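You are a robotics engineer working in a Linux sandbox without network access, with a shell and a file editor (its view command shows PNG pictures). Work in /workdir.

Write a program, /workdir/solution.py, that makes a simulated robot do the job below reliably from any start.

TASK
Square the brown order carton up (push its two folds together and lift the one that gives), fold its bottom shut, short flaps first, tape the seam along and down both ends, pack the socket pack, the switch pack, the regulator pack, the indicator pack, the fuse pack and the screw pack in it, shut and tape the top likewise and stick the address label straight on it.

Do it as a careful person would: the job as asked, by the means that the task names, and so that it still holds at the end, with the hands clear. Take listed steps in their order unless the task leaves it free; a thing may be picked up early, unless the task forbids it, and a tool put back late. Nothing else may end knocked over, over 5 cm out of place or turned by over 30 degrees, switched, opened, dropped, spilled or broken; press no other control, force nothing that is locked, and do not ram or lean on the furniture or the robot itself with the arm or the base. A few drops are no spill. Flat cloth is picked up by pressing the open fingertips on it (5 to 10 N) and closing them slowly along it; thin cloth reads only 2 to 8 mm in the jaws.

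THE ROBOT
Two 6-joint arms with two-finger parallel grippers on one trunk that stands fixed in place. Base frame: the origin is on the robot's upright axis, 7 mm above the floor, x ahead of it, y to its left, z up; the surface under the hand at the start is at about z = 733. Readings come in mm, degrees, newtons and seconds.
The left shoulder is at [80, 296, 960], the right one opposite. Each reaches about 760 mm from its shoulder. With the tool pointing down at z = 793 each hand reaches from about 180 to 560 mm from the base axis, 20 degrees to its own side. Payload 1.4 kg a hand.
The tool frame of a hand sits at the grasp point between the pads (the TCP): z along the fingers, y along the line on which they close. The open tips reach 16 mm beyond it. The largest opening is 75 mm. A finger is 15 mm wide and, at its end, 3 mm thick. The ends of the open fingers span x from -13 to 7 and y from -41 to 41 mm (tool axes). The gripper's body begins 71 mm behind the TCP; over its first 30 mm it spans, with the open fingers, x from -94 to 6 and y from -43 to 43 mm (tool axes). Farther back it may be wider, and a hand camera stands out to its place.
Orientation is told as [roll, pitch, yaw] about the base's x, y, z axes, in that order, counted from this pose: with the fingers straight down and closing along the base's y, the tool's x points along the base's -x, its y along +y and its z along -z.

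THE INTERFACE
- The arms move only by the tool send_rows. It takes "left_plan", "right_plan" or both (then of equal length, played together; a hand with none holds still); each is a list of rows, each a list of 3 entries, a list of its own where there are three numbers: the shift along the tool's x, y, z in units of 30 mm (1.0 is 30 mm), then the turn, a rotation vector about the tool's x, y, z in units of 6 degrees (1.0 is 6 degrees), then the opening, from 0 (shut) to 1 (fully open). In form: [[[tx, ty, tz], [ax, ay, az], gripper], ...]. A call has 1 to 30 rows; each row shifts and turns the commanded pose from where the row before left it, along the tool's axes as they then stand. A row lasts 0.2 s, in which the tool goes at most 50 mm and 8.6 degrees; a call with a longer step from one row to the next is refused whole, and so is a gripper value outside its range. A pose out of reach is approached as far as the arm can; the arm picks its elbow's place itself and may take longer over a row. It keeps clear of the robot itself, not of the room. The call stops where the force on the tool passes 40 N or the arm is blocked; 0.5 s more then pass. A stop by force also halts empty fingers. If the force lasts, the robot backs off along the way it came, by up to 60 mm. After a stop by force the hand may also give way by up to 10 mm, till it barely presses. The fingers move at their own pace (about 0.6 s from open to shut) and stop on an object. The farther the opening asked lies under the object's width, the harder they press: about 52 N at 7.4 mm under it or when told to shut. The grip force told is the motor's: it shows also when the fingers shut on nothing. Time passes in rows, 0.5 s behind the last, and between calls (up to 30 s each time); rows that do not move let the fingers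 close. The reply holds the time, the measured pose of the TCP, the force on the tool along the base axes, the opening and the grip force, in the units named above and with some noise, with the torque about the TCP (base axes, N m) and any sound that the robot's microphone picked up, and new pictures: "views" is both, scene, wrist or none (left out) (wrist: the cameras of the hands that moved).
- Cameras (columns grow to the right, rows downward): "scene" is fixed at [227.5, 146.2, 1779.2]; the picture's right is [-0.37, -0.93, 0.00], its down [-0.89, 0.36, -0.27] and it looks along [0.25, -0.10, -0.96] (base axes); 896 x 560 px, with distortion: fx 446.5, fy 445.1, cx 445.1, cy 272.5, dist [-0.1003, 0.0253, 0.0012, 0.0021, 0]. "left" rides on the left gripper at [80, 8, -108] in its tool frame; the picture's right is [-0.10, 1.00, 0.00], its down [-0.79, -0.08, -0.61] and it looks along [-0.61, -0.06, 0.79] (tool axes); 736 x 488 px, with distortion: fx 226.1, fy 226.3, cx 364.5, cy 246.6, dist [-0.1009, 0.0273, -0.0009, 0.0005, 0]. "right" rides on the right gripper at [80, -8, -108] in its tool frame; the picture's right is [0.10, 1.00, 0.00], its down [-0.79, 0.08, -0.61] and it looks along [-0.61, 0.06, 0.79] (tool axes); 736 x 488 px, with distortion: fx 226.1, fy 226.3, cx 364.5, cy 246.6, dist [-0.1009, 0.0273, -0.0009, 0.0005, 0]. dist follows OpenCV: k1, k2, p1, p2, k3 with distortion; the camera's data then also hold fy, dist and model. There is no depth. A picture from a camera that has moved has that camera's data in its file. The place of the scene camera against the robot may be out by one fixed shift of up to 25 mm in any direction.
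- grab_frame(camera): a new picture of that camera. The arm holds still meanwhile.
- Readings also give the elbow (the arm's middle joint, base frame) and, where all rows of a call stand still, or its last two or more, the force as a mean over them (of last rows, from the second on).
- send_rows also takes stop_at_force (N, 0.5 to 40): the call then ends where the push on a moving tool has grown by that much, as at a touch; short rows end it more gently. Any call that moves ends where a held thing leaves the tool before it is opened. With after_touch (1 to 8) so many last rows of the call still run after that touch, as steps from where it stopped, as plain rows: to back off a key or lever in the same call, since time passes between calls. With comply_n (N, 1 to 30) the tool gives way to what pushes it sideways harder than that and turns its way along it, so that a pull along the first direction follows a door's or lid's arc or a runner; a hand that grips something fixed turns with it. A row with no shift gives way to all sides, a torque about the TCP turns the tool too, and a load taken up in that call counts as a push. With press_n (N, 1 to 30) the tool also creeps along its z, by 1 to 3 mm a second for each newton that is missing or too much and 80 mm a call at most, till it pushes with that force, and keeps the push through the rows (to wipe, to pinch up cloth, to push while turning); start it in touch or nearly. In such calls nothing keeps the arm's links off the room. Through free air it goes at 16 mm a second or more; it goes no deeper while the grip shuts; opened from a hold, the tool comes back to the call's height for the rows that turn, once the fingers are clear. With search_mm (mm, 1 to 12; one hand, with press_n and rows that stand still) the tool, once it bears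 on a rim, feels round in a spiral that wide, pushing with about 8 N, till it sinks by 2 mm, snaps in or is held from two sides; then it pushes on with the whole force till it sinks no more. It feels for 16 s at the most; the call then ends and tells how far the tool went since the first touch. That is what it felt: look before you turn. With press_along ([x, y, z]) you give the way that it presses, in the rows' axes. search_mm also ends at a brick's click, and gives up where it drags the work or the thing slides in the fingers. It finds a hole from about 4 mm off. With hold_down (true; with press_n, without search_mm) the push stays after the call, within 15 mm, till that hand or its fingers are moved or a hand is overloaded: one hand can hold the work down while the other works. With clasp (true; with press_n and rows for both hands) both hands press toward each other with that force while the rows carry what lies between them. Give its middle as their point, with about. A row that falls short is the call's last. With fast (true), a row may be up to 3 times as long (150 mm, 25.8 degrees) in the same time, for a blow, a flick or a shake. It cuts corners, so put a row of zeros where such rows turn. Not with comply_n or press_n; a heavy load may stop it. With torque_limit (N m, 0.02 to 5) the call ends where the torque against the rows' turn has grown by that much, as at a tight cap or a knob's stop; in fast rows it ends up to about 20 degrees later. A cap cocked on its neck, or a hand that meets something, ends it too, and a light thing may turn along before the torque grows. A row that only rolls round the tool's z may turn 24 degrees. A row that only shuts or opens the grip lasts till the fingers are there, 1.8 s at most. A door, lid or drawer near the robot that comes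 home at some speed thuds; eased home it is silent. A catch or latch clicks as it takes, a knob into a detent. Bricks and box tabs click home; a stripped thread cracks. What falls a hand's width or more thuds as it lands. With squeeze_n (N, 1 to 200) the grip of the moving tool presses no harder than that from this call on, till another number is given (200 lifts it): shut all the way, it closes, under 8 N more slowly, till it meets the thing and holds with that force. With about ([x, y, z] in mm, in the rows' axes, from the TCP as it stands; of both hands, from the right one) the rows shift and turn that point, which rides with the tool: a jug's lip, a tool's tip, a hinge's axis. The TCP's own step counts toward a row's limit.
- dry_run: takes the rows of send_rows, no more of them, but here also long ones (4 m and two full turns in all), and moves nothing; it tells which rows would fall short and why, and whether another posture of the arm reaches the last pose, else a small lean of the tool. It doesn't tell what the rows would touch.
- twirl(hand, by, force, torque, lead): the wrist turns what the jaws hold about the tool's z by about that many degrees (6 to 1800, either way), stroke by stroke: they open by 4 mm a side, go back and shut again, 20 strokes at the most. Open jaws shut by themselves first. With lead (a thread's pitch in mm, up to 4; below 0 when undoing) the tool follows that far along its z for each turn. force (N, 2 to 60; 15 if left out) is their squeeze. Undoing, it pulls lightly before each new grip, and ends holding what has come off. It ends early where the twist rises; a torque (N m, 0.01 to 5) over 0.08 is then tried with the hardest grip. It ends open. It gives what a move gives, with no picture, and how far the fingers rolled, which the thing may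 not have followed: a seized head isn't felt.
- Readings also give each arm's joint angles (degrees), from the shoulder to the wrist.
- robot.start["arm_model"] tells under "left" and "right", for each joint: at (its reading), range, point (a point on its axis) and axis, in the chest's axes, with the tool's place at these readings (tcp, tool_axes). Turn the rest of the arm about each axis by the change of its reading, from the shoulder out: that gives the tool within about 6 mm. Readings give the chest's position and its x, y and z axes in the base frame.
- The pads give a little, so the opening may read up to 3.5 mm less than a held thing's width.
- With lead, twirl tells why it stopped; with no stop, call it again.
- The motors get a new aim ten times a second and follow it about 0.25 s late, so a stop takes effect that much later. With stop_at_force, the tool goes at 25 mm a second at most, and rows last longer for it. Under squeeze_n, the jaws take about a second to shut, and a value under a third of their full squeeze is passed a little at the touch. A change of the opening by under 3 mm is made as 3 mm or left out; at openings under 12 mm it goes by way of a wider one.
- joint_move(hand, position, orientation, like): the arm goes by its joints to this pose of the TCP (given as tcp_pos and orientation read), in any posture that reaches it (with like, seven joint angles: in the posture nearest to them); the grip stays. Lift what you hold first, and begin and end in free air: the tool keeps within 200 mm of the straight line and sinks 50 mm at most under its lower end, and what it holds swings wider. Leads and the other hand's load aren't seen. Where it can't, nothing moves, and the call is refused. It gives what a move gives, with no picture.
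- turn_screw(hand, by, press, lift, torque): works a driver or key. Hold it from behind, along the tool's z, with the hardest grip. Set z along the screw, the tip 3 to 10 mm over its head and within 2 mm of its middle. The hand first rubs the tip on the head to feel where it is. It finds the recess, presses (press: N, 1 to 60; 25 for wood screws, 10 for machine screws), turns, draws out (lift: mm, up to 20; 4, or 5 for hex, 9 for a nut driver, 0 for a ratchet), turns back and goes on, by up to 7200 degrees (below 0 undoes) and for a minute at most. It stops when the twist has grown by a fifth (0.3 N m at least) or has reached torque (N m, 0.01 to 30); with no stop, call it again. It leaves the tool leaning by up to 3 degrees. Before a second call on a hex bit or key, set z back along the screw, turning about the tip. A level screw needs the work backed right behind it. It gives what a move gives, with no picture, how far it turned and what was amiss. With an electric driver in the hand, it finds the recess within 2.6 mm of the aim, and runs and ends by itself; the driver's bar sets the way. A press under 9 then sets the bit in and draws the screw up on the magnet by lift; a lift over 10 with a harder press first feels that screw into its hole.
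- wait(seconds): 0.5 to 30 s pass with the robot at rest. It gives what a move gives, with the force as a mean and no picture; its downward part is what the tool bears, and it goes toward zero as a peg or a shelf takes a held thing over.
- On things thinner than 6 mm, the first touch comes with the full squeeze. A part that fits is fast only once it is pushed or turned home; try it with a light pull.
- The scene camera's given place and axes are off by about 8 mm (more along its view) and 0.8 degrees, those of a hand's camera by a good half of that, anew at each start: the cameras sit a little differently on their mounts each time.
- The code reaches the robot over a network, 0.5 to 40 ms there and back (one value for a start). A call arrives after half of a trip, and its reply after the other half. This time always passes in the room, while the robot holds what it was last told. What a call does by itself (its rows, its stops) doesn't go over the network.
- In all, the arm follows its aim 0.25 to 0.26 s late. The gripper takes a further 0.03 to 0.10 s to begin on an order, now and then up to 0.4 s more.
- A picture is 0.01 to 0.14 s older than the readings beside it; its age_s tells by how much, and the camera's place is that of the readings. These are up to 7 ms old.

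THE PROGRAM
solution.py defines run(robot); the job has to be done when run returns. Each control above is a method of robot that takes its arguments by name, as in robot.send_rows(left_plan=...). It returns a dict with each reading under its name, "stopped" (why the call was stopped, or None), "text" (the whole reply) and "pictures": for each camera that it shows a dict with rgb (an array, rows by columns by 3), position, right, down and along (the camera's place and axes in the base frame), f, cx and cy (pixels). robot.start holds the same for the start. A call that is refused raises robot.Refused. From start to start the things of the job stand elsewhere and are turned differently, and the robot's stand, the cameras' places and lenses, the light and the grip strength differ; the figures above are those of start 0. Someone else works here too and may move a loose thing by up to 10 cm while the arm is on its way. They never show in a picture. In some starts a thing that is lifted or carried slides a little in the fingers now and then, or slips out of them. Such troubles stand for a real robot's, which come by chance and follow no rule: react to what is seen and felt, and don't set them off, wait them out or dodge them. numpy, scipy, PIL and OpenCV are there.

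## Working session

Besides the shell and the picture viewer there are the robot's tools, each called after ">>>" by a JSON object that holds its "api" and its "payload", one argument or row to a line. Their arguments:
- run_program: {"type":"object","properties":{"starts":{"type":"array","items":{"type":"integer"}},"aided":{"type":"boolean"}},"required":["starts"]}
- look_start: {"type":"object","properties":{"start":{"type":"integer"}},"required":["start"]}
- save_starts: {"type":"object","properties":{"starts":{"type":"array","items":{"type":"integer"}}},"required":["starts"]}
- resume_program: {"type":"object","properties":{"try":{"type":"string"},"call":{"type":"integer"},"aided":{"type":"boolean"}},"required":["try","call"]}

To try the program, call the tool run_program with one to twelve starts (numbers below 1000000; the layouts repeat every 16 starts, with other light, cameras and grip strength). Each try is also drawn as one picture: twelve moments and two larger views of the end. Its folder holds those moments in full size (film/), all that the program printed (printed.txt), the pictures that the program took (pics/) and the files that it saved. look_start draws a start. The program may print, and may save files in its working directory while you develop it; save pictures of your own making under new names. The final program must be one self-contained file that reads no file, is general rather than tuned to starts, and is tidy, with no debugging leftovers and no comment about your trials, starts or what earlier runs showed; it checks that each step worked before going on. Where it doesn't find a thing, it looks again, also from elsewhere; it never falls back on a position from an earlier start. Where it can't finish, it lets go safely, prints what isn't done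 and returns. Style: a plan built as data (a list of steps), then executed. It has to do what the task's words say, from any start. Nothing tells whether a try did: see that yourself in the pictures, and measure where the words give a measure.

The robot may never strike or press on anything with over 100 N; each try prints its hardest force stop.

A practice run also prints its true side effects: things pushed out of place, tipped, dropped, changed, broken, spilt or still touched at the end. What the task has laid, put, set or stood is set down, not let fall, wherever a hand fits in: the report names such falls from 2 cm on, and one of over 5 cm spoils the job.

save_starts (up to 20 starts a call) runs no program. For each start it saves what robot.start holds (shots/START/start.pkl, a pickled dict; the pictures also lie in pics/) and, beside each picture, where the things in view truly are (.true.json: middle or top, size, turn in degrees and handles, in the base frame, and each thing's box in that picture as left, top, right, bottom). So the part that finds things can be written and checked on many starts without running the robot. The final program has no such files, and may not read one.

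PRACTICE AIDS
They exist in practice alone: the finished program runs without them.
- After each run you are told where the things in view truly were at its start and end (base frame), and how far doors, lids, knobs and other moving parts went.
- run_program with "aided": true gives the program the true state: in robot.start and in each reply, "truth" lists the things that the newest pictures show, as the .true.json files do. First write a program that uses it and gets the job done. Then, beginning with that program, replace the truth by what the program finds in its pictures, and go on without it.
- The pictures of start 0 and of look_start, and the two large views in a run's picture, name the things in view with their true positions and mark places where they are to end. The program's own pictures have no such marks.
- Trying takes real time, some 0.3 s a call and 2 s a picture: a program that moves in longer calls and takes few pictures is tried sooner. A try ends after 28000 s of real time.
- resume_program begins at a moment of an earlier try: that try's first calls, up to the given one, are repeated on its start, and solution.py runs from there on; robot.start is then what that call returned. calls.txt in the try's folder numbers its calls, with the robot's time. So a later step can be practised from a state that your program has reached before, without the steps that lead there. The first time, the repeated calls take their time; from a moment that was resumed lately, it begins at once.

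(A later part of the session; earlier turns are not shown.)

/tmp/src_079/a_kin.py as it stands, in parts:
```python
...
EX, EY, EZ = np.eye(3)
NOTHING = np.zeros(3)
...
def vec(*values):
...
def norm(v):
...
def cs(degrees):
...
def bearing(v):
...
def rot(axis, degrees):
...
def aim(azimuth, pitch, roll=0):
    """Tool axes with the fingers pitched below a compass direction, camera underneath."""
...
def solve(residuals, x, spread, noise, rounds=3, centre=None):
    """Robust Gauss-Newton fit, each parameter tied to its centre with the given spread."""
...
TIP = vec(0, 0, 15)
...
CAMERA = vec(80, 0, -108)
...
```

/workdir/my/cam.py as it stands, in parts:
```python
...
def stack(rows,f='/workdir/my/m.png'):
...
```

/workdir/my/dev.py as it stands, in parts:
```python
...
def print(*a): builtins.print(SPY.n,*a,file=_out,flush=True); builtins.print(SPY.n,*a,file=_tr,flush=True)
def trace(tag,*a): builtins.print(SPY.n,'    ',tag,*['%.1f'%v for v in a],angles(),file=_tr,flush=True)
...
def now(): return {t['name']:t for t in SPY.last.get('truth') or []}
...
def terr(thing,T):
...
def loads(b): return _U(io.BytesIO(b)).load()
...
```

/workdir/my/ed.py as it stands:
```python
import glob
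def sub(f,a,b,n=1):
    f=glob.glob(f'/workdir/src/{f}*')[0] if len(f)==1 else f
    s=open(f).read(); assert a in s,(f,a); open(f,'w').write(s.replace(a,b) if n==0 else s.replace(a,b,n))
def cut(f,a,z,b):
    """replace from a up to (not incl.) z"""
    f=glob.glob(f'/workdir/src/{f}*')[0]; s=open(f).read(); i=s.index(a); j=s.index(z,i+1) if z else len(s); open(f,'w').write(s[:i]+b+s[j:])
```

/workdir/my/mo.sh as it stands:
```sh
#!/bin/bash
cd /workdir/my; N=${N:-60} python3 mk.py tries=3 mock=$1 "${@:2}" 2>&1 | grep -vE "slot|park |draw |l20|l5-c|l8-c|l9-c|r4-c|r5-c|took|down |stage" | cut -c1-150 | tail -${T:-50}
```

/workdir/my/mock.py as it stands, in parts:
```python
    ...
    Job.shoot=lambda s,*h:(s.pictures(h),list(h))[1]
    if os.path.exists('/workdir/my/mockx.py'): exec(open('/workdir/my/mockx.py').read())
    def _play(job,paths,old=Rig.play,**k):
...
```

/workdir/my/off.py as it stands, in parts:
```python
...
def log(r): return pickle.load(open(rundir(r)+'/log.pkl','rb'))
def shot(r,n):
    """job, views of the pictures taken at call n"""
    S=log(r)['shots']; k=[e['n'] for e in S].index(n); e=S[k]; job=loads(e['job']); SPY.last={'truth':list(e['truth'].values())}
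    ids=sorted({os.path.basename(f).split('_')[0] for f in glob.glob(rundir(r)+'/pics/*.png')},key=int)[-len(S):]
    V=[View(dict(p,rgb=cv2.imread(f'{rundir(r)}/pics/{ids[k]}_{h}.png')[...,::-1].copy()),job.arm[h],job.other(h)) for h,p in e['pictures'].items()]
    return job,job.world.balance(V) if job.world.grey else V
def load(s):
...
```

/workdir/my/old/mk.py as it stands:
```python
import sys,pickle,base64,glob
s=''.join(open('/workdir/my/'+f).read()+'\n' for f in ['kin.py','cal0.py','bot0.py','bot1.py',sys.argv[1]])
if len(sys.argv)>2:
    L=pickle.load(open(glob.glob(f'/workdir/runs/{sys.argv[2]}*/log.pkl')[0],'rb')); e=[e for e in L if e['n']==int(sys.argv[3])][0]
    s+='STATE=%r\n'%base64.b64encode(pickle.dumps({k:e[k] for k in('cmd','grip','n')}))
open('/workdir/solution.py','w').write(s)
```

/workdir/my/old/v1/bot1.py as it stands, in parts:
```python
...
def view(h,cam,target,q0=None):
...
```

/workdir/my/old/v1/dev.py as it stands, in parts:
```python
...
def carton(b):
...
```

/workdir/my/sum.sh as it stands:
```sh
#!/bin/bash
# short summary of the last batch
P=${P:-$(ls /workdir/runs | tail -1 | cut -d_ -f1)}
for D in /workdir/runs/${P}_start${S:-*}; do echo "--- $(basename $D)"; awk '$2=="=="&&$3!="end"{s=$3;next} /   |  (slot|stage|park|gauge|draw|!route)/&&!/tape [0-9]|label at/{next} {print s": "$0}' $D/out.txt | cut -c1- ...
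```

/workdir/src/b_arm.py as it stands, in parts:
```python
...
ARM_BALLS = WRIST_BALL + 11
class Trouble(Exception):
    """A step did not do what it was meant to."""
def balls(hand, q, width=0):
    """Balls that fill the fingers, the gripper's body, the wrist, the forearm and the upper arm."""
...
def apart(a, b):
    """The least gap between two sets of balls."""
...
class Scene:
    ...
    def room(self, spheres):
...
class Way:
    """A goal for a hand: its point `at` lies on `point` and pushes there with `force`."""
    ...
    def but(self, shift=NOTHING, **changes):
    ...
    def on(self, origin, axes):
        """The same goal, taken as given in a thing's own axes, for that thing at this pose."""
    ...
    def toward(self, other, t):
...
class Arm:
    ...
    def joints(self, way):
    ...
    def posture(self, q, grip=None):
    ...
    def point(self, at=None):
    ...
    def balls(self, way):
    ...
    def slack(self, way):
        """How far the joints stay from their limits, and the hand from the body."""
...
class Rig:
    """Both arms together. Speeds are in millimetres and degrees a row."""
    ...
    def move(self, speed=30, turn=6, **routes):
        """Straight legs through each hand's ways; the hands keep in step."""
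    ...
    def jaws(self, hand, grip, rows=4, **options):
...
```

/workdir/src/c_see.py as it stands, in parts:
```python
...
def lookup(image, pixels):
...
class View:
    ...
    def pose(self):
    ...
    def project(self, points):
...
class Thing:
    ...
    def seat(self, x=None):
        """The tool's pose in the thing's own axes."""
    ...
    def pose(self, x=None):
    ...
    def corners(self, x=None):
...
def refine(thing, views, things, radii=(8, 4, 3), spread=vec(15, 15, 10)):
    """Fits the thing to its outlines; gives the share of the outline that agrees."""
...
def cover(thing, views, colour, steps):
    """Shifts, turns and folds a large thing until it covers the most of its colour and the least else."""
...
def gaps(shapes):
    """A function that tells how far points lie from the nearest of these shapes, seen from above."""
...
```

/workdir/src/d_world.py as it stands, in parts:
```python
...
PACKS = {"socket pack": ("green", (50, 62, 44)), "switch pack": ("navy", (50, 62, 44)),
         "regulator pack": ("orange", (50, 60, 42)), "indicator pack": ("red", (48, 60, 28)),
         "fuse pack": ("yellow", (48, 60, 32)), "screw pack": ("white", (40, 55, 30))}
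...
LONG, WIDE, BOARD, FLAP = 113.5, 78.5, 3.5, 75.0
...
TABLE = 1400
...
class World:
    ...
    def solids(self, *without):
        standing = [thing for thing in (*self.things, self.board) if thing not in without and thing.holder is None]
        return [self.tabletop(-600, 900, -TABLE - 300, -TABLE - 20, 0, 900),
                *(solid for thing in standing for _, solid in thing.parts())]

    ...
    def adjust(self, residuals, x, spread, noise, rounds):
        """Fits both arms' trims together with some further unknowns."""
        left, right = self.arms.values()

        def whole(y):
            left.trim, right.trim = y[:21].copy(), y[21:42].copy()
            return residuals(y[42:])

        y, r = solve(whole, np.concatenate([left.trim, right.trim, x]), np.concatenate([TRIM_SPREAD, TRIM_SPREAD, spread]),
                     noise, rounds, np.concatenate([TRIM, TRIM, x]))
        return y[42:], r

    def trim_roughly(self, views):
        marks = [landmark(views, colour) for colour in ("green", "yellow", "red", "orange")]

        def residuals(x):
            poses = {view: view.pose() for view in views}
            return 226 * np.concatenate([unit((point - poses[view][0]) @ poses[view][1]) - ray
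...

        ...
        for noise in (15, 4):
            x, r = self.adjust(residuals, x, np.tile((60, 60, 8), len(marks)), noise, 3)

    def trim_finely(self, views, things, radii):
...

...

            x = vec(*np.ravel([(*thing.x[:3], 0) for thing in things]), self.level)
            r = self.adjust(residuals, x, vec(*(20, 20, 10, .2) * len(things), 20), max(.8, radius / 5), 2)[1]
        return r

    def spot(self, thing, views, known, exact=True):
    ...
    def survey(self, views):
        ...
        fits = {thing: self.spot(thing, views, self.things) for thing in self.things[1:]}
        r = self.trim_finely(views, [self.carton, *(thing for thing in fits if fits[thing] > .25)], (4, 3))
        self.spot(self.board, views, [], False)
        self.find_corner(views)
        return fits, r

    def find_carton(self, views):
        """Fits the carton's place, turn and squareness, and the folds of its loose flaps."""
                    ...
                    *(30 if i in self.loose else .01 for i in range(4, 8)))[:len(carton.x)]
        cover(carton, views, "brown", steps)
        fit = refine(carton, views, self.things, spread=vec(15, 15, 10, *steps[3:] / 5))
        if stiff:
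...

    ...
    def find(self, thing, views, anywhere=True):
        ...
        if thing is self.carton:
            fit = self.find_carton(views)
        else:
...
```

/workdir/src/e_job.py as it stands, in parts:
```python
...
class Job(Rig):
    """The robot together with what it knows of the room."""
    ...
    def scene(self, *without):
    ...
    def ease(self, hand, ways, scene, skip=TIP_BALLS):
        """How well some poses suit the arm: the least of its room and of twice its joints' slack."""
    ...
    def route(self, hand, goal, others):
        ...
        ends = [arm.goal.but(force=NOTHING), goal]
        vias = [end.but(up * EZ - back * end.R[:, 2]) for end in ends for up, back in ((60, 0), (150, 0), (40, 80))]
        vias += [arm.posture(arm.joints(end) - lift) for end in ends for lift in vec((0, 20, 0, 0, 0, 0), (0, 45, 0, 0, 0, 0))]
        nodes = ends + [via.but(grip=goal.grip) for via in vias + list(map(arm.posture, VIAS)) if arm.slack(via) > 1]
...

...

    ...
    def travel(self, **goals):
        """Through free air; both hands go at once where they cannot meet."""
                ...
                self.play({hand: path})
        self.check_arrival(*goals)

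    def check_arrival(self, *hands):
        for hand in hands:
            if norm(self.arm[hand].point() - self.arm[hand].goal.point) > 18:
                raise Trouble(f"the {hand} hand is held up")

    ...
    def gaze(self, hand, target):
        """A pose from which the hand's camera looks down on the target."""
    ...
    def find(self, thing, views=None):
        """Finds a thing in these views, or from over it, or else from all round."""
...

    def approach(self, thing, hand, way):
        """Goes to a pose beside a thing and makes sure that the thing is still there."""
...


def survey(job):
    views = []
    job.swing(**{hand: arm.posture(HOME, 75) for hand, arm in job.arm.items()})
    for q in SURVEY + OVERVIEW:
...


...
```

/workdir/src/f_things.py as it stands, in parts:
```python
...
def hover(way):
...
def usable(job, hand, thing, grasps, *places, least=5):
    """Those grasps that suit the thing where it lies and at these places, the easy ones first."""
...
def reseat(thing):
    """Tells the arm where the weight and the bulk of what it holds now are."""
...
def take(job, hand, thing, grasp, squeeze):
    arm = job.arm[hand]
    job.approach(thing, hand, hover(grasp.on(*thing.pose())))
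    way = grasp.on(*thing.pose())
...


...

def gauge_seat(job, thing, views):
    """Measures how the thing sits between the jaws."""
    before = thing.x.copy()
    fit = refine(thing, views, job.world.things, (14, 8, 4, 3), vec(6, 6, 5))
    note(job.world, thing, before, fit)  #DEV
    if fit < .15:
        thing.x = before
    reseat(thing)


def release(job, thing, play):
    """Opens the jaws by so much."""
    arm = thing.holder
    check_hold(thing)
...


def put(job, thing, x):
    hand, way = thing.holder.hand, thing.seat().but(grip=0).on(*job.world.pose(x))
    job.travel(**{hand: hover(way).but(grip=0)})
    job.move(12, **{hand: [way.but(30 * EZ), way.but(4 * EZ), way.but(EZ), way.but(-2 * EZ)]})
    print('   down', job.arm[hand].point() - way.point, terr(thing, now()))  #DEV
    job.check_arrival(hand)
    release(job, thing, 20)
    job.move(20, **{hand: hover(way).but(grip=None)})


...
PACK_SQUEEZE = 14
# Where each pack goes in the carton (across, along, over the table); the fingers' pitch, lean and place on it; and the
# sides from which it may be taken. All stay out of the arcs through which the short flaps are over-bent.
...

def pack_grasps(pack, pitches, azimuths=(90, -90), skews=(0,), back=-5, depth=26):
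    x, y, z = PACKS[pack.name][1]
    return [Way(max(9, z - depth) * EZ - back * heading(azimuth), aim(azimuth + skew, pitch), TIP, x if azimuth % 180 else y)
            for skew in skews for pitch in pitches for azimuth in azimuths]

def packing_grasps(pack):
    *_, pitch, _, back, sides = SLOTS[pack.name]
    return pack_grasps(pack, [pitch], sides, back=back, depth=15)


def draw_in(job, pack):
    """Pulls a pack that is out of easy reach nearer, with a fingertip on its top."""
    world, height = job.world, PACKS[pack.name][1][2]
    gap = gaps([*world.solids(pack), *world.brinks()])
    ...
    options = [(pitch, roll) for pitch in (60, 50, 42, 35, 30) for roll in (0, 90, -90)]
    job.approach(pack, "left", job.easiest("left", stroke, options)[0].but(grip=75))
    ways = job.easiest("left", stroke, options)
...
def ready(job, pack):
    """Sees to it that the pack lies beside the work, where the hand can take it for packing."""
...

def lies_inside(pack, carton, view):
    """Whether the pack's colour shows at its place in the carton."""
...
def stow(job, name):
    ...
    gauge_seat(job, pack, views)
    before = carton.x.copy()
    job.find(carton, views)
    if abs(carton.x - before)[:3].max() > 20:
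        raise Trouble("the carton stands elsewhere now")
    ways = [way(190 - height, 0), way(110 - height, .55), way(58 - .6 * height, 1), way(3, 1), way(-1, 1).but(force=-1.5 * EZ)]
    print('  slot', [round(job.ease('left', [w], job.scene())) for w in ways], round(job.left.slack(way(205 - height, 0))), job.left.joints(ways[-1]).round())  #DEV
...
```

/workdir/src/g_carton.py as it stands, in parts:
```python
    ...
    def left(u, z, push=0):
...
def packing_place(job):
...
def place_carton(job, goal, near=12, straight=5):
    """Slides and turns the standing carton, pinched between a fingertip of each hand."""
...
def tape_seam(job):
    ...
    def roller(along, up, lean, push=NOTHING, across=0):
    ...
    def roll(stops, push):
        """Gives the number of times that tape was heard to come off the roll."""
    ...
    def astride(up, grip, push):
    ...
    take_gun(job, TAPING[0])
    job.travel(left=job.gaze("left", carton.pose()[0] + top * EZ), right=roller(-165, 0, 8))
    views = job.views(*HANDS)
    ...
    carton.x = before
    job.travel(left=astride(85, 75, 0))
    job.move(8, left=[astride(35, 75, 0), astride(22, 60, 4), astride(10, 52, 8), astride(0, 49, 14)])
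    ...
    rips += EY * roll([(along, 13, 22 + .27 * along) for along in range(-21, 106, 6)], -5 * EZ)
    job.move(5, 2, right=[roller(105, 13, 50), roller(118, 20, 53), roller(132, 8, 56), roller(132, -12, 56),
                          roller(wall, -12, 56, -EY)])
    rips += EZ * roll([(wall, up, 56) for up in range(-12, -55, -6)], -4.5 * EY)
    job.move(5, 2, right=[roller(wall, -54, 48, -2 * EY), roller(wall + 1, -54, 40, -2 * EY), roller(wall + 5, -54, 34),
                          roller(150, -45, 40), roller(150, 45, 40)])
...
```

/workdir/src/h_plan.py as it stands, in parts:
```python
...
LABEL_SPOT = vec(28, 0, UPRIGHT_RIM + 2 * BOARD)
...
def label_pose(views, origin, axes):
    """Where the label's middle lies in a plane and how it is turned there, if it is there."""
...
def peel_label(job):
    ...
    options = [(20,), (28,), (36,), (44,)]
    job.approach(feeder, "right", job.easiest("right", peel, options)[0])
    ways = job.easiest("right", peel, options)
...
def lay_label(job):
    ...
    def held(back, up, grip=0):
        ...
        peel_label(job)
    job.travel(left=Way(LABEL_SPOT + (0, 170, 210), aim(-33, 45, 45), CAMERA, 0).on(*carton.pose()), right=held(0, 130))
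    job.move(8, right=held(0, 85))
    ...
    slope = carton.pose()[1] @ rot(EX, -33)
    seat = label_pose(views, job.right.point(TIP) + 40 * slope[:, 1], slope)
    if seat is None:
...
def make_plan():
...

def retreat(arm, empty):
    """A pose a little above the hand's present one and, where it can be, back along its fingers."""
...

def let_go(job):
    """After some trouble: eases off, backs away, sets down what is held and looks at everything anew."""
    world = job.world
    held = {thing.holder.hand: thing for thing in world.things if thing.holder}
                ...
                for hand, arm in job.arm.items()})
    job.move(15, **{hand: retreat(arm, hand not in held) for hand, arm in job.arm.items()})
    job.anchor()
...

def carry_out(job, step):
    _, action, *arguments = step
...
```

```bash
cd /workdir/my; cp -r ../src old/src080; cat > e1.py <<'E'
from ed import *
sub('d','-TABLE - 300, -TABLE - 20, 0, 900)','-TABLE - 300, -TABLE, 0, 900)')
sub('d','''        r = self.trim_finely(views, [self.carton''','''        self.trim_finely(views, [self.carton''')
sub('d','''        return fits, r
''','')
sub('d','''            r = self.adjust(residuals, x, vec(*(20, 20, 10, .2) * len(things), 20), max(.8, radius / 5), 2)[1]
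        return r
''','''            self.adjust(residuals, x, vec(*(20, 20, 10, .2) * len(things), 20), max(.8, radius / 5), 2)
''')
sub('d','''        y, r = solve(whole''','''        y, _ = solve(whole''')
sub('d','return y[42:], r','return y[42:]')
sub('d','x, r = self.adjust(residuals','x = self.adjust(residuals')
sub('d','def find_carton(self, views):','def find_carton(self, views, anywhere):')
sub('d','''        cover(carton, views, "brown", steps)
''','''        if anywhere:
            cover(carton, views, "brown", steps)
''')
sub('d','fit = self.find_carton(views)','fit = self.find_carton(views, anywhere)')
cut('e','    def approach(','\n\ndef survey','''    def approach(self, thing, **goals):
        """Goes to poses beside a thing and makes sure that the thing is still there; gives the views from there."""
        before = thing.x.copy()
        self.travel(**goals)
        views = self.views(*goals)
        if self.world.find(thing, views, False):
            return views
        self.find(thing)
        if abs(thing.x - before)[:3].max() > 15:
            raise Trouble(f"the {thing.name} lies elsewhere now")
        self.travel(**goals)
        return self.views(*goals)
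''')
sub('e','for up, back in ((60, 0), (150, 0), (40, 80))]','for up, back in ((35, 0), (70, 0), (150, 0), (40, 80))]')
sub('e','[arm.posture(arm.joints(end) - lift) for end in ends for lift in vec((0, 20, 0, 0, 0, 0), (0, 45, 0, 0, 0, 0))]',
 '[arm.posture(arm.joints(end) - (0, lift, 0, 0, 0, 0)) for end in ends for lift in (9, 20, 45)]')
sub('f','job.approach(thing, hand, hover(grasp.on(*thing.pose())))','job.approach(thing, **{hand: hover(grasp.on(*thing.pose()))})')
sub('f','job.approach(pack, "left", job.easiest','job.approach(pack, left=job.easiest')
sub('h','job.approach(feeder, "right", job.easiest','job.approach(feeder, right=job.easiest')
E
python3 e1.py; python3 - <<'E'
from off import *
note=lambda w,t,b,f: print('   ',t.name,(t.x-b)[:3],'%.2f'%f,terr(t,now()))
for s,n in ((21,582),(22,595),(24,642),(28,578),(30,792),(33,636),(39,681)):
    job,V=shot('080_start%d'%s,n); job.world.find(job.world.carton,V,False)
for s in (21,22,24,26,30,39):
  print(s)
  for e in log('080_start%d'%s)['shots']:
    j=loads(e['job'])
    if j.world.gun.holder and len(e['pictures'])==2:
        job,V=shot('080_start%d'%s,e['n']); x=job.world.carton.x.copy(); job.world.find(job.world.carton,V,False); job.world.carton.x=x; job.world.find(job.world.carton,V[:1],False)
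        if job.world.stance==3: break
E
```

```text
   see carton [428 7 3 91 90 90 90 89] d [-1 8 1] 0.50 err [0 6 1] lw89 bb90 fb90 bt90 lt90 ft90
   see carton [410 7 1 89 90 90 90 90] d [1 7 0] 0.50 err [-0 7 0] lw90 bb90 fb90 bt90 lt90 ft90
   see carton [422 129 -1 91 90 90 90 90] d [-1 7 1] 0.44 err [0 6 1] lw89 bb90 fb90 bt90 lt90 ft90
21
   see carton [419 6 58 90 90 90 56 54] d [0 0 0] 0.00 err [2 -2 0] lw87 bb53 lb94 rb92 fb53
   see carton [413 3 52 92 90 90 61 60] d [0 0 0] 0.00 err [3 -3 0] lw87 bt53 lt91 rt91 ft53
22
   see carton [414 -4 57 88 90 90 55 52] d [0 0 0] 0.00 err [2 -1 0] lw87 bb53 lb92 rb92 fb53
   see carton [415 1 60 91 90 90 58 58] d [0 0 0] 0.00 err [1 -0 1] lw89 bt53 lt88 rt92 ft53
24
   see carton [413 -9 60 89 90 90 55 54] d [0 0 0] 0.00 err [2 -2 -0] lw87 bb53 lb92 rb91 fb53
   see carton [420 -14 58 92 90 90 60 56] d [0 0 0] 0.00 err [3 -0 1] lw87 bt53 lt92 rt91 ft53
26
   see carton [432 -16 55 89 90 90 55 54] d [0 0 0] 0.00 err [2 0 0] lw87 bb53 lb92 rb93 fb53
   see carton [417 -17 57 92 90 90 60 57] d [0 0 0] 0.00 err [3 -3 1] lw87 bt53 lt90 rt89 ft53
30
   see carton [432 -22 55 89 90 90 54 53] d [0 0 0] 0.00 err [2 -3 -0] lw87 bb53 lb93 rb91 fb53
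   see carton [439 -30 57 90 90 90 91 67] d [0 0 0] 0.00 err [0 -0 0] lw92 bb53 lb93 rb91 fb53
   see carton [431 8 54 89 90 90 60 60] d [0 0 0] 0.00 err [0 -1 0] lw90 bt53 lt88 rt93 ft53
39
   see carton [437 -13 61 90 90 90 55 53] d [0 0 0] 0.00 err [4 -2 0] lw87 bb53 lb92 rb92 fb53
   see carton [441 -14 62 90 90 90 55 53] d [0 0 0] 0.00 err [4 -2 -1] lw87 bb90 lb92 fb90
   see carton [425 0 57 91 90 90 60 60] d [0 0 0] 0.00 err [3 0 0] lw89 bt53 lt88 rt91 ft53
```

```bash
cd /workdir/my; python3 - <<'E'
import off
from off import *
off.note=lambda w,t,b,f: print('  ',(t.x-b)[:3],'%.2f'%f,end='')
for s,n in ((21,582),(22,595),(24,642),(28,578),(30,792),(33,636),(39,681)):
    job,V=shot('080_start%d'%s,n); job.world.find(job.world.carton,V,False)
ims=[]
for s in (21,22):
  print(s)
  for e in log('080_start%d'%s)['shots']:
    j=loads(e['job'])
    if j.world.gun.holder and len(e['pictures'])==2:
        job,V=shot('080_start%d'%s,e['n']); x=job.world.carton.x.copy(); job.world.find(job.world.carton,V,False); job.world.carton.x=x; job.world.find(job.world.carton,[v for v in V if v.arm.hand=='left'],False); print([v.arm.hand for v in V])
E
```

```text
   [1 5 1] 0.48   [-1 5 0] 0.55   [-1 5 1] 0.43   [-1 8 1] 0.50   [1 7 0] 0.50   [-0 5 0] 0.50   [-1 7 1] 0.4421
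   [1 -2 -0] 0.72   [1 -2 -0] 0.72['right', 'left']
   [-1 0 -0] 0.73   [-1 0 -0] 0.73['right', 'left']
22
   [2 -2 -0] 0.69   [2 -2 -0] 0.69['right', 'left']
   [1 -1 -0] 0.77   [1 -1 -0] 0.77['right', 'left']
```

```bash
cd /workdir/my; cat > e1.py <<'E'
from ed import *
cut('g','    job.travel(left=job.gaze("left", carton.pose()[0] + top','    job.travel(left=astride(85','''    before = carton.x.copy()
    gauge_seat(job, gun, job.approach(carton, left=job.gaze("left", carton.pose()[0] + top * EZ), right=roller(-165, 0, 8)))
    if abs(carton.x - before).max() < 5:
        carton.x = before
''')
cut('g','    job.move(5, 2, right=[roller(105, 13, 50)','    job.move(5, 2, right=[roller(wall, -54, 48','''    job.move(5, 2, right=[roller(107, 13, 50), roller(122, 19, 53), roller(139, 8, 56), roller(138, -17, 56),
                          roller(wall, -17, 56, -EY)])
    rips += EZ * roll([(wall, up, 56) for up in range(-18, -55, -6)], -4.5 * EY)
''')
cut('h','    job.travel(left=Way(LABEL_SPOT + (0, 170, 210)','    slope =','''    job.approach(carton, left=Way(LABEL_SPOT + (0, 170, 210), aim(-33, 45, 45), CAMERA, 0).on(*carton.pose()),
                 right=held(0, 130))
    job.move(8, right=held(0, 85))
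''')
sub('h','seat = label_pose(views, job.right','seat = label_pose(job.views("left"), job.right')
cut('f','def gauge_seat(','def release(','''def gauge_seat(job, thing, views):
    """Measures how the thing sits between the jaws."""
    before = thing.x.copy()
    fit = refine(thing, views, job.world.things, (14, 8, 4, 3), vec(6, 6, 5))
    note(job.world, thing, before, fit)  #DEV
    if fit < .15:
        thing.x = before
    reseat(thing)
    if abs(thing.x).max() > 10:
        raise Trouble(f"the {thing.name} has slid in the jaws")


''')
sub('f','''    job.check_arrival(hand)
    release(job, thing, 20)''','''    if norm(job.arm[hand].point() - way.point) > 45:
        raise Trouble(f"the {thing.name} does not come down")
    release(job, thing, 20)''')
cut('e','        self.check_arrival(*goals)','            if norm(self.arm','        for hand in goals:\n')
cut('f','# Where each pack goes','\n\ndef pack_grasps','''# Where each pack is set down in the carton (across, along, over the table); and the fingers' pitch, lean and place on it.
# All stay out of the arcs through which the short flaps are over-bent. Those on the far side lie crosswise.
SLOTS = {"socket pack": (32, 27, 5, 95, 15, -8), "switch pack": (32, -25, 5, 77, 15, 0),
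         "regulator pack": (-26, 13, 5, 90, -4, -8), "indicator pack": (-26, -58, 7, 64, -4, 7),
         "fuse pack": (35, 4, 49, 89, 16, -3), "screw pack": (-24, 4, 47, 88, -4, -5)}
''')
cut('f','def packing_grasps','\n\ndef draw_in','''def packing_grasps(pack):
    across, _, _, pitch, _, back = SLOTS[pack.name]
    return pack_grasps(pack, [pitch], (0, 180) if across > 0 else (90, -90), back=back, depth=15)
''')
cut('f','def lies_inside',None,'''def lies_inside(pack, view):
    """Whether the pack's colour shows where it was let go."""
    colour, size = PACKS[pack.name]
    spots = np.stack(np.meshgrid(np.arange(-24, 25, 3), np.arange(-24, 25, 3), size[2] + SLOTS[pack.name][2]), -1)[:, :, 0]
    share = lookup(view.mask["pale" if colour == "white" else colour], view.project(pack.pose()[0] + spots)).mean()
    print('   inside %.2f' % share)  #DEV
    return share > .08


def in_carton(job, pack, across, z, lean, grip=0):
    """A pose for the fingertips, in line with the pack's place in the carton."""
    _, along, _, pitch, *_ = SLOTS[pack.name]
    return Way(vec(across, min(along, 20), z), rot(EY, -lean) @ aim(-90, pitch), TIP, grip).on(*job.world.carton.pose())


def lower_in(job, pack):
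    """Takes the pack and sets it down in the carton."""
    carton = job.world.carton
    across, along, height, _, lean, _ = SLOTS[pack.name]
    place_carton(job, packing_place(job), 30, 10)
    ready(job, pack)
    grasp = usable(job, "left", pack, packing_grasps(pack))[0]
    take(job, "left", pack, grasp, PACK_SQUEEZE)

    def way(up, share=1.0, shy=8):
        tilt = 14 + share * (lean - 14)
        axes = rot(EY, -tilt) @ rot(EZ, 90 - bearing(grasp.R[:, 0]))
        origin = vec(18 + share * (across - 18), along - shy * (along < 0), height + grasp.grip / 2 * abs(cs(tilt)[1]) + up)
        return pack.seat().but(grip=0).on(origin, axes).on(*carton.pose())

    gauge_seat(job, pack, job.approach(carton, left=way(205 - height, 0), right=job.gaze("right", carton.pose()[0] - 150 * EY)))
    ways = [way(190 - height, 0), way(115 - height, .55), way(60 - height / 4), way(7), way(4, shy=0),
            way(-1, shy=0).but(force=-1.5 * EZ)]
    print('  slot', [round(job.ease('left', [w], job.scene())) for w in ways], round(job.left.slack(way(205 - height, 0))), job.left.joints(ways[-1]).round())  #DEV
    job.move(12, left=ways)
    print('   down', (job.left.point() - ways[-1].point) @ carton.pose()[1], terr(pack, now()))  #DEV
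    release(job, pack, 7)
    job.move(12, left=ways[-2].but(28 * EZ, grip=None))


def nudge(job, pack):
    """Pushes a pack against the far wall, which leaves room for the fingers beside it."""
    _, length, height = PACKS[pack.name][1]
    top, end = SLOTS[pack.name][2] + height, WIDE - BOARD - length - 6
    tips = partial(in_carton, job, pack)
    push = .8 * job.world.carton.pose()[1][:, 0]
    job.jaws("left", 0)
    job.move(8, left=[tips(-20, top + 16, 2), tips(-20, top - 14, 2), tips(end, top - 14, 5).but(force=push),
                      tips(end - 5, top - 10, 5), tips(end, top + 25, 7)])


def stow(job, name):
    world = job.world
    pack = next(pack for pack in world.packs if pack.name == name)
    above = in_carton(job, pack, 18, 225, 14, 75)
    if gaps([world.carton.corners()])(pack.pose()[0]) > 0:
        lower_in(job, pack)
        if SLOTS[name][0] > 0:
            nudge(job, pack)
        job.move(16, left=[in_carton(job, pack, 8, 135, 9, None), above.but(-15 * EZ, grip=None), above])
    else:
        job.travel(left=above)
    if not lies_inside(pack, *job.views("left")):
        raise Trouble(f"the {name} is not in the carton")
    world.things.remove(pack)
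''')
cut('h','def retreat(','\n\ndef let_go','''def retreat(job, arm):
    """A pose a little above the hand's present one and, where it can be, back along its fingers."""
    if arm.goal.p[2] > job.world.level + 320:
        return arm.goal
    back = NOTHING if arm.load[0] else 35 * arm.goal.R[:, 2]
    ways = [arm.goal.but(shift) for shift in (25 * EZ - back, 35 * EZ, 35 * EZ + 20 * EX, NOTHING)]
    return max(ways, key=lambda way: min(2, arm.slack(way)))
''')
sub('h','retreat(arm, hand not in held)','retreat(job, arm)')
cut('h','def carry_out(',None,'''def attempt(job, title, *actions):
    try:
        for action in actions:
            action(job)
    except Trouble as trouble:
        print(f"{title}: {trouble}")
        return False
    return True


def carry_out(job, step):
    title, action, *arguments = step

    def act(job):
        action(job, *arguments)

    return attempt(job, title, act) or any(attempt(job, title, let_go, act) for _ in range(TRIES - 1))


TRIES = 6


def run(robot):
    job, plan = Job(robot), make_plan()
    for i, step in enumerate(plan):
        if not carry_out(job, step):
            attempt(job, "let go", let_go)
            print("Not done:", "; ".join(title for title, *_ in plan[i:]))
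            return
''')
E
python3 e1.py && cat > mockx.py <<'E'
def _play0(job,paths,old=Rig.play,**k):
    for h,p in paths.items():
        a=job.arm[h]
        if a.load[0]>.5 and sys._getframe(3).f_code.co_name=='put':
            z=max((a.balls(w)[ARM_BALLS:,2]-a.cargo[:,3]).max() for w in p)-job.world.level
            if z>100 and SPY.step not in (11,25): print('  high',h[0],round(z))
    return old(job,paths,**k)
Rig.play=_play0
E
T=90 ./mo.sh 0,1,2,3,4,5,6,7,8,9,10,11,12,13,14,15 | tr '\n' ' ' | sed 's/--- /\n/g; s/  */ /g' | cut -c1-420
```

```text
19 !near l6-carton 2 23 !route right -3 (0, 3, 4, 1) [19, 67] [185 -198 1126] 27 high r 298 end == end t1196 real 32 
layout 8 1 high r 115 4 high l 150 15 !limit left [45 52 29 90 104 -47] [443 30 976] 15 !limit left [45 52 29 90 104 -47] [443 30 976] 17 !near l7-carton -1 19 !near l6-carton 2 23 !route right -3 (0, 3, 12, 1) [32, 67] [182 -203 1141] 27 high r 115 end == end t1205 real 32 
layout 9 1 high r 179 2 high l 125 9 !route right -4 (0, 3, 11, 1) [26, 66] [182 -203 1126] 17 !near l7-carton -1 19 !near l6-carton 2 23 !route right -5 (0, 3, 12, 1) [32, 67] [182 -203 1126] 27 high r 179 end == end t1229 real 31 
layout 10 1 high r 169 4 high l 101 4 high l 159 4 high l 160 9 !route right -4 (0, 3, 10, 1) [22, 66] [182 -203 1126] 15 !limit left [44 52 32 89 104 -45] [443 30 961] 15 !limit left [44 52 32 89 104 -45] [443 30 961] 17 !near l7-carton -1 19 !near l6-carton 2 23 !route right -5 (0, 3, 13, 1) [32, 67] [182 -203 1126] 27 high r 169 end == end t1208 real 30 
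layout 11 1 high r 208 4 high l 141 9 !route right -2 (0, 3, 13, 1) [32, 67] [207 -193 1139] 15 !limit left [42 61 -5 97 105 -49] [476 30 974] 15 !limit left [42 61 -5 97 105 -49] [476 30 974] 16 !limit left [17 53 21 81 98 -46] [566 200 1017] 17 !near l7-carton -1 19 !near l6-carton 2 23 !route right -2 (0, 3, 13, 1) [32, 67] [207 -193 1139] 27 high r 208 end == end t1209 real 30 
layout 12 1 high r 186 15 !limit left [45 57 20 98 106 -44] [443 30 971] 15 !limit left [45 57 20 98 106 -44] [443 30 971] 16 !limit left [39 53 27 95 104 -47] [455 62 985] 17 !near l7-carton -1 19 !near l6-carton 2 23 !route right -4 (0, 3, 12, 1) [32, 67] [182 -203 1136] 27 high r 186 end == end t1203 real 27 
layout 13 1 high r 198 9 !route right -4 (0, 3, 9, 1) [15, 66] [183 -202 1135] 15 !limit left [44 53 29 91 104 -44] [443 35 970] 15 !limit left [44 53 29 91 104 -44] [443 35 970] 17 !near l7-carton -1 19 !near l6-carton 2 23 !route right -4 (0, 3, 12, 1) [32, 67] [183 -202 1135] 27 high r 198 end == end t1154 real 28 
layout 14 1 high r 200 15 !limit left [44 53 29 91 100 -47] [443 30 969] 15 !limit left [44 53 29 91 100 -47] [443 30 969] 16 !limit left [38 50 33 89 98 -51] [457 62 984] 17 !near l7-carton -1 19 !near l6-carton 2 23 !route right -4 (0, 3, 12, 1) [32, 67] [182 -203 1134] 27 high r 200 end == end t1228 real 28 
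layout 15 1 high r 170 4 high l 251 6 !limit left [-0 56 70 89 15 -98] [454 158 879] 9 !route right -3 (0, 3, 10, 1) [19, 66] [186 -195 1135] 13 !near r18-label feeder 1 14 !near r18-label feeder 1 17 !near l7-carton -1 19 !near l6-carton 2 23 !route right -3 (0, 3, 13, 1) [32, 67] [186 -195 1135] 27 high r 170 end == end t1150 real 28 
```

```bash
cd /workdir/my; cat > e1.py <<'E'
from ed import *
sub('f','''def put(job, thing, x):''','''def carry(job, hand, goal):
    """Low and level, so that what may slip has not far to fall; or else by any free way."""
    arm, other, scene = job.arm[hand], job.other(hand), job.scene()
    for up in (0, 30, 45):
        ways = [arm.goal.toward(goal, t).but(up * EZ) for t in np.linspace(0, 1, 21)]
        if all(arm.slack(way) > 1 and min(scene.room(spheres), apart(spheres, other.balls(other.goal)) - 20) > 15
               for way in ways for spheres in [arm.balls(way)]):
            return job.move(22, 4.5, **{hand: [ways[0], ways[-1], goal]})
    return job.travel(**{hand: goal})


def put(job, thing, x):''')
sub('f','job.travel(**{hand: hover(way).but(grip=0)})\n    job.move(12','carry(job, hand, hover(way).but(grip=0))\n    job.move(12')
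sub('f','''        axes = rot(EY, -tilt) @ rot(EZ''','''        axes = rot(EY, -tilt) @ rot(EX, (share == 0) * min(0, 80 - pitch)) @ rot(EZ''')
sub('f','across, along, height, _, lean, _ = SLOTS','across, along, height, pitch, lean, _ = SLOTS')
sub('f','''    return Way(vec(across, min(along, 20), z), rot(EY, -lean) @ aim(-90, pitch), TIP, grip).on(*job.world.carton.pose())''',
'''    R = rot(EY, -lean) @ aim(-90, min(pitch, 80) if z > 120 else pitch)
    return Way(vec(across, min(along, 20), z), R, TIP, grip).on(*job.world.carton.pose())''')
sub('/workdir/my/mockx.py',"sys._getframe(3).f_code.co_name=='put'","sys._getframe(3).f_code.co_name=='carry'")
sub('/workdir/my/mockx.py',"z>100","z>115")
E
python3 e1.py; cat > ma.sh <<'E'
#!/bin/bash
# mock on all layouts, two at once
cd /workdir/my; python3 mk.py tries=3 "$@" || exit 1
export OMP_NUM_THREADS=1 N=60
timeout 560 python3 mock.py 0 1 2 3 4 5 6 7 > /tmp/ma0.txt 2>&1 & timeout 560 python3 mock.py 8 9 10 11 12 13 14 15 > /tmp/ma1.txt 2>&1; wait
cat /tmp/ma0.txt /tmp/ma1.txt | grep -vE "slot|park |draw |l20|l5-c|l6-c|l8-c|l9-c|r4-c|r5-c|took|down |stage|route right -[1-5] |== end" | tr '\n' ' ' | sed 's/--- layout/\n/g; s/  */ /g' | cut -c1-${W:-330}
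E
chmod +x ma.sh; ./ma.sh
```

```text
 0 1 !route right 4 (0, 1) [55, 4] [587 -322 822] 17 !near l7-carton -1 
 1 1 high r 129 17 !near l7-carton -1 27 high r 129 
 2 1 high r 129 17 !near l7-carton -1 27 high r 129 
 3 2 high l 147 17 !near l7-carton -1 
 4 1 high r 129 4 high l 273 17 !near l7-carton -1 27 high r 129 
 5 1 high r 128 6 !limit left [-0 56 68 89 11 -94] [454 153 883] 9 !route right 0 (0, 3, 9, 1) [32, 66] [186 -196 1138] 17 !near l7-carton -1 27 high r 128 
 6 1 high r 126 17 !near l7-carton -1 27 high r 126 
 7 1 high r 129 15 !near r6-carton -14 17 !near l7-carton -1 27 high r 129 
 8 1 high r 115 17 !near l7-carton -1 27 high r 115 
 9 1 high r 129 17 !near l7-carton -1 27 high r 129 
 10 1 high r 169 17 !near l7-carton -1 27 high r 169 
 11 1 high r 128 17 !near l7-carton -1 27 high r 128 
 12 1 high r 129 17 !near l7-carton -1 27 high r 129 
 13 1 high r 129 17 !near l7-carton -1 27 high r 129 
 14 1 high r 129 17 !near l7-carton -1 27 high r 129 
 15 1 high r 129 6 !limit left [-0 56 70 89 15 -98] [454 158 879] 13 !near r18-label feeder 1 14 !near r18-label feeder 1 17 !near l7-carton -1 27 high r 129 
```

```bash
cd /workdir/my; python3 mk.py tries=3 from=080_start22:15,080_start28:15,080_start39:15
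```

```text
resume 080_start22 call 295
resume 080_start28 call 296
resume 080_start39 call 372
```

>>> {"api": "resume_program", "payload": {
  "try": "080_start22",
  "call": 295,
  "aided": true
}}

```text
start 22: the program ran to its end; ended at 1391 s after 305 calls; force stops 0; side effects: none; picture: runs/081_start22/film.png
truly, at the start (base frame, mm): brown order carton middle [427.0, 55.0, 744.0], turned -86.0 degrees; socket pack middle [499.0, 358.0, 765.0], turned -110.0 degrees; brown order carton inside top [380.0, 51.0, 821.0], turned -86.0 degrees; switch pack middle [389.0, 435.0, 765.0], turned -139.0 degrees; regulator pack middle [399.0, 272.0, 764.0], turned 33.0 degrees; indicator pack middle [494.0, 244.0, 757.0], turned -35.0 degrees; fuse pack middle [601.0, 265.0, 759.0], turned 12.0 degrees; screw pack middle [277.0, 410.0, 758.0], turned -1.0 degrees; address label middle [443.0, -443.0, 818.0], turned -88.0 degrees; brown order carton back bottom flap middle [346.0, -101.0, 753.0], turned to 0.0 degrees (shut 90.0, open 0.0); brown order carton front bottom flap middle [336.0, 48.0, 744.0], turned to 0.0 degrees (shut 90.0, open 0.0); brown order carton left bottom flap middle [338.0, 84.0, 751.0], turned to 0.0 degrees (shut 90.0, open 0.0); brown order carton back wall middle [437.0, -95.0, 753.0], turned to 178.0 degrees (shut 90.0, open 0.0); brown order carton left wall middle [425.0, 90.0, 751.0], turned to 2.0 degrees (shut 90.0, open 0.0); brown order carton left top flap middle [512.0, 96.0, 751.0], turned to 0.0 degrees (shut 90.0, open 0.0); brown order carton back top flap middle [529.0, -89.0, 753.0], turned to 0.0 degrees (shut 90.0, open 0.0)
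truly, at the end (base frame, mm): brown order carton middle [508.0, 4.0, 797.0], turned -90.0 degrees; address label middle [457.0, 5.0, 852.0], turned 1.0 degrees; label feeder middle [469.0, -442.0, 780.0], turned -88.0 degrees; red tape gun middle [408.0, -271.0, 772.0], turned 2.0 degrees; brown order carton left top flap middle [432.0, 74.0, 846.0], turned to 91.1 degrees (shut 90.0, open 0.0); brown order carton left wall middle [430.0, 112.0, 798.0], turned to 87.4 degrees (shut 90.0, open 0.0); brown order carton right top flap middle [430.0, -73.0, 847.0], turned to 90.0 degrees (shut 90.0, open 0.0); brown order carton right wall middle [432.0, -111.0, 798.0], turned to 87.4 degrees (shut 90.0, open 0.0); brown order carton back top flap middle [393.0, -3.0, 851.0], turned to 90.2 degrees (shut 90.0, open 0.0); brown order carton front top flap middle [470.0, 4.0, 850.0], turned to 90.3 degrees (shut 90.0, open 0.0); brown order carton back wall middle [354.0, -3.0, 798.0], turned to 92.6 degrees (shut 90.0, open 0.0)
truly, parts that move: brown order carton back bottom flap turns from 90 (shut) to 0 (open) degrees: 0 at the start, 0 to 90.4 on the way, 90 at the end; brown order carton front bottom flap turns from 90 (shut) to 0 (open) degrees: 0 at the start, 0 to 90.4 on the way, 90 at the end; brown order carton left bottom flap turns from 90 (shut) to 0 (open) degrees: 0 at the start, 0 to 151.8 on the way, 89.7 at the end; brown order carton back wall turns from 90 (shut) to 0 (open) degrees: 178 at the start, 45 to 178 on the way, 92.6 at the end; brown order carton left wall turns from 90 (shut) to 0 (open) degrees: 2 at the start, 2 to 135 on the way, 87.4 at the end; brown order carton left top flap turns from 90 (shut) to 0 (open) degrees: 0 at the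 start, -0.3 to 150.5 on the way, 91.1 at the end; brown order carton back top flap turns from 90 (shut) to 0 (open) degrees: 0 at the start, 0 to 90.3 on the way, 90.2 at the end; brown order carton front top flap turns from 90 (shut) to 0 (open) degrees: 0 at the start, 0 to 90.3 on the way, 90.3 at the end
```

```bash
cd /workdir/my; cat > dn.sh <<'E'
#!/bin/bash
for d in /workdir/runs/$1; do echo -n "${d##*start}: "; awk '$2=="=="{s=$3} s>=15&&s<=20&&(/   down/||/inside/)' $d/trace.txt | sed -E 's/^[0-9]+ +//; s/held err.*//; s/down//; s/inside//' | tr '\n' ' ' | tr -s ' '; echo; done
E
chmod +x dn.sh; ./sum.sh; python3 pk.py 081_start22; ./dn.sh '081*'; python3 rl.py '081*'
```

```text
--- 081_start22
: 295 resumed 0.0 [array([-0, 0, -0]), array([0, 0, -0])]
25: 538    tape 3 12 3 True
28: 586    label at [-4 5] -1.0 [113 77] 0.8 1.6
29: 599    label at [-6 6] 0.0 [111 75] 0.9 1.6
30: 600 == end t1390 real 803
081_start22 soc [44 19 3 52 -89]->[44 23 3 52 -90] swi [42 -32 3 53 -90] reg [-24 10 3 50 0] ind [-30 -57 7 35 -2] fus [45 5 49 83 -88] scr [-22 -3 44 79 -2]
22:  [-1 1 3] 0.87 [-4 -1 1] 0.69 [2 2 5] [-0 -0 2] 0.99 [-4 -1 3] 0.86 [-3 1 -1] 0.84 [1 -2 4] 0.76 
22 538 3/12/3 [0 3 -2] [1 1 3]       |   2  0  0   1  1 -4 |  -2  2 -4  -1 -4 -4  -0 -4 -5 |  -2 -2  1   1 -2  3   0 -1  2
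```

```bash
cd /workdir/my; python3 - <<'E'
from ed import *
sub('f','(32, 27, 5, 95, 15, -8), "switch pack": (32, -25, 5, 77, 15, 0)','(32, 28, 5, 95, 15, -8), "switch pack": (32, -21, 5, 77, 15, 0)')
sub('f','shy=8','shy=10')
sub('f','(-26, -58, 7, 64','(-26, -57, 7, 64')
E
python3 mk.py tries=4 && grep -c "shy=10" ../solution.py
```

```text
1
```

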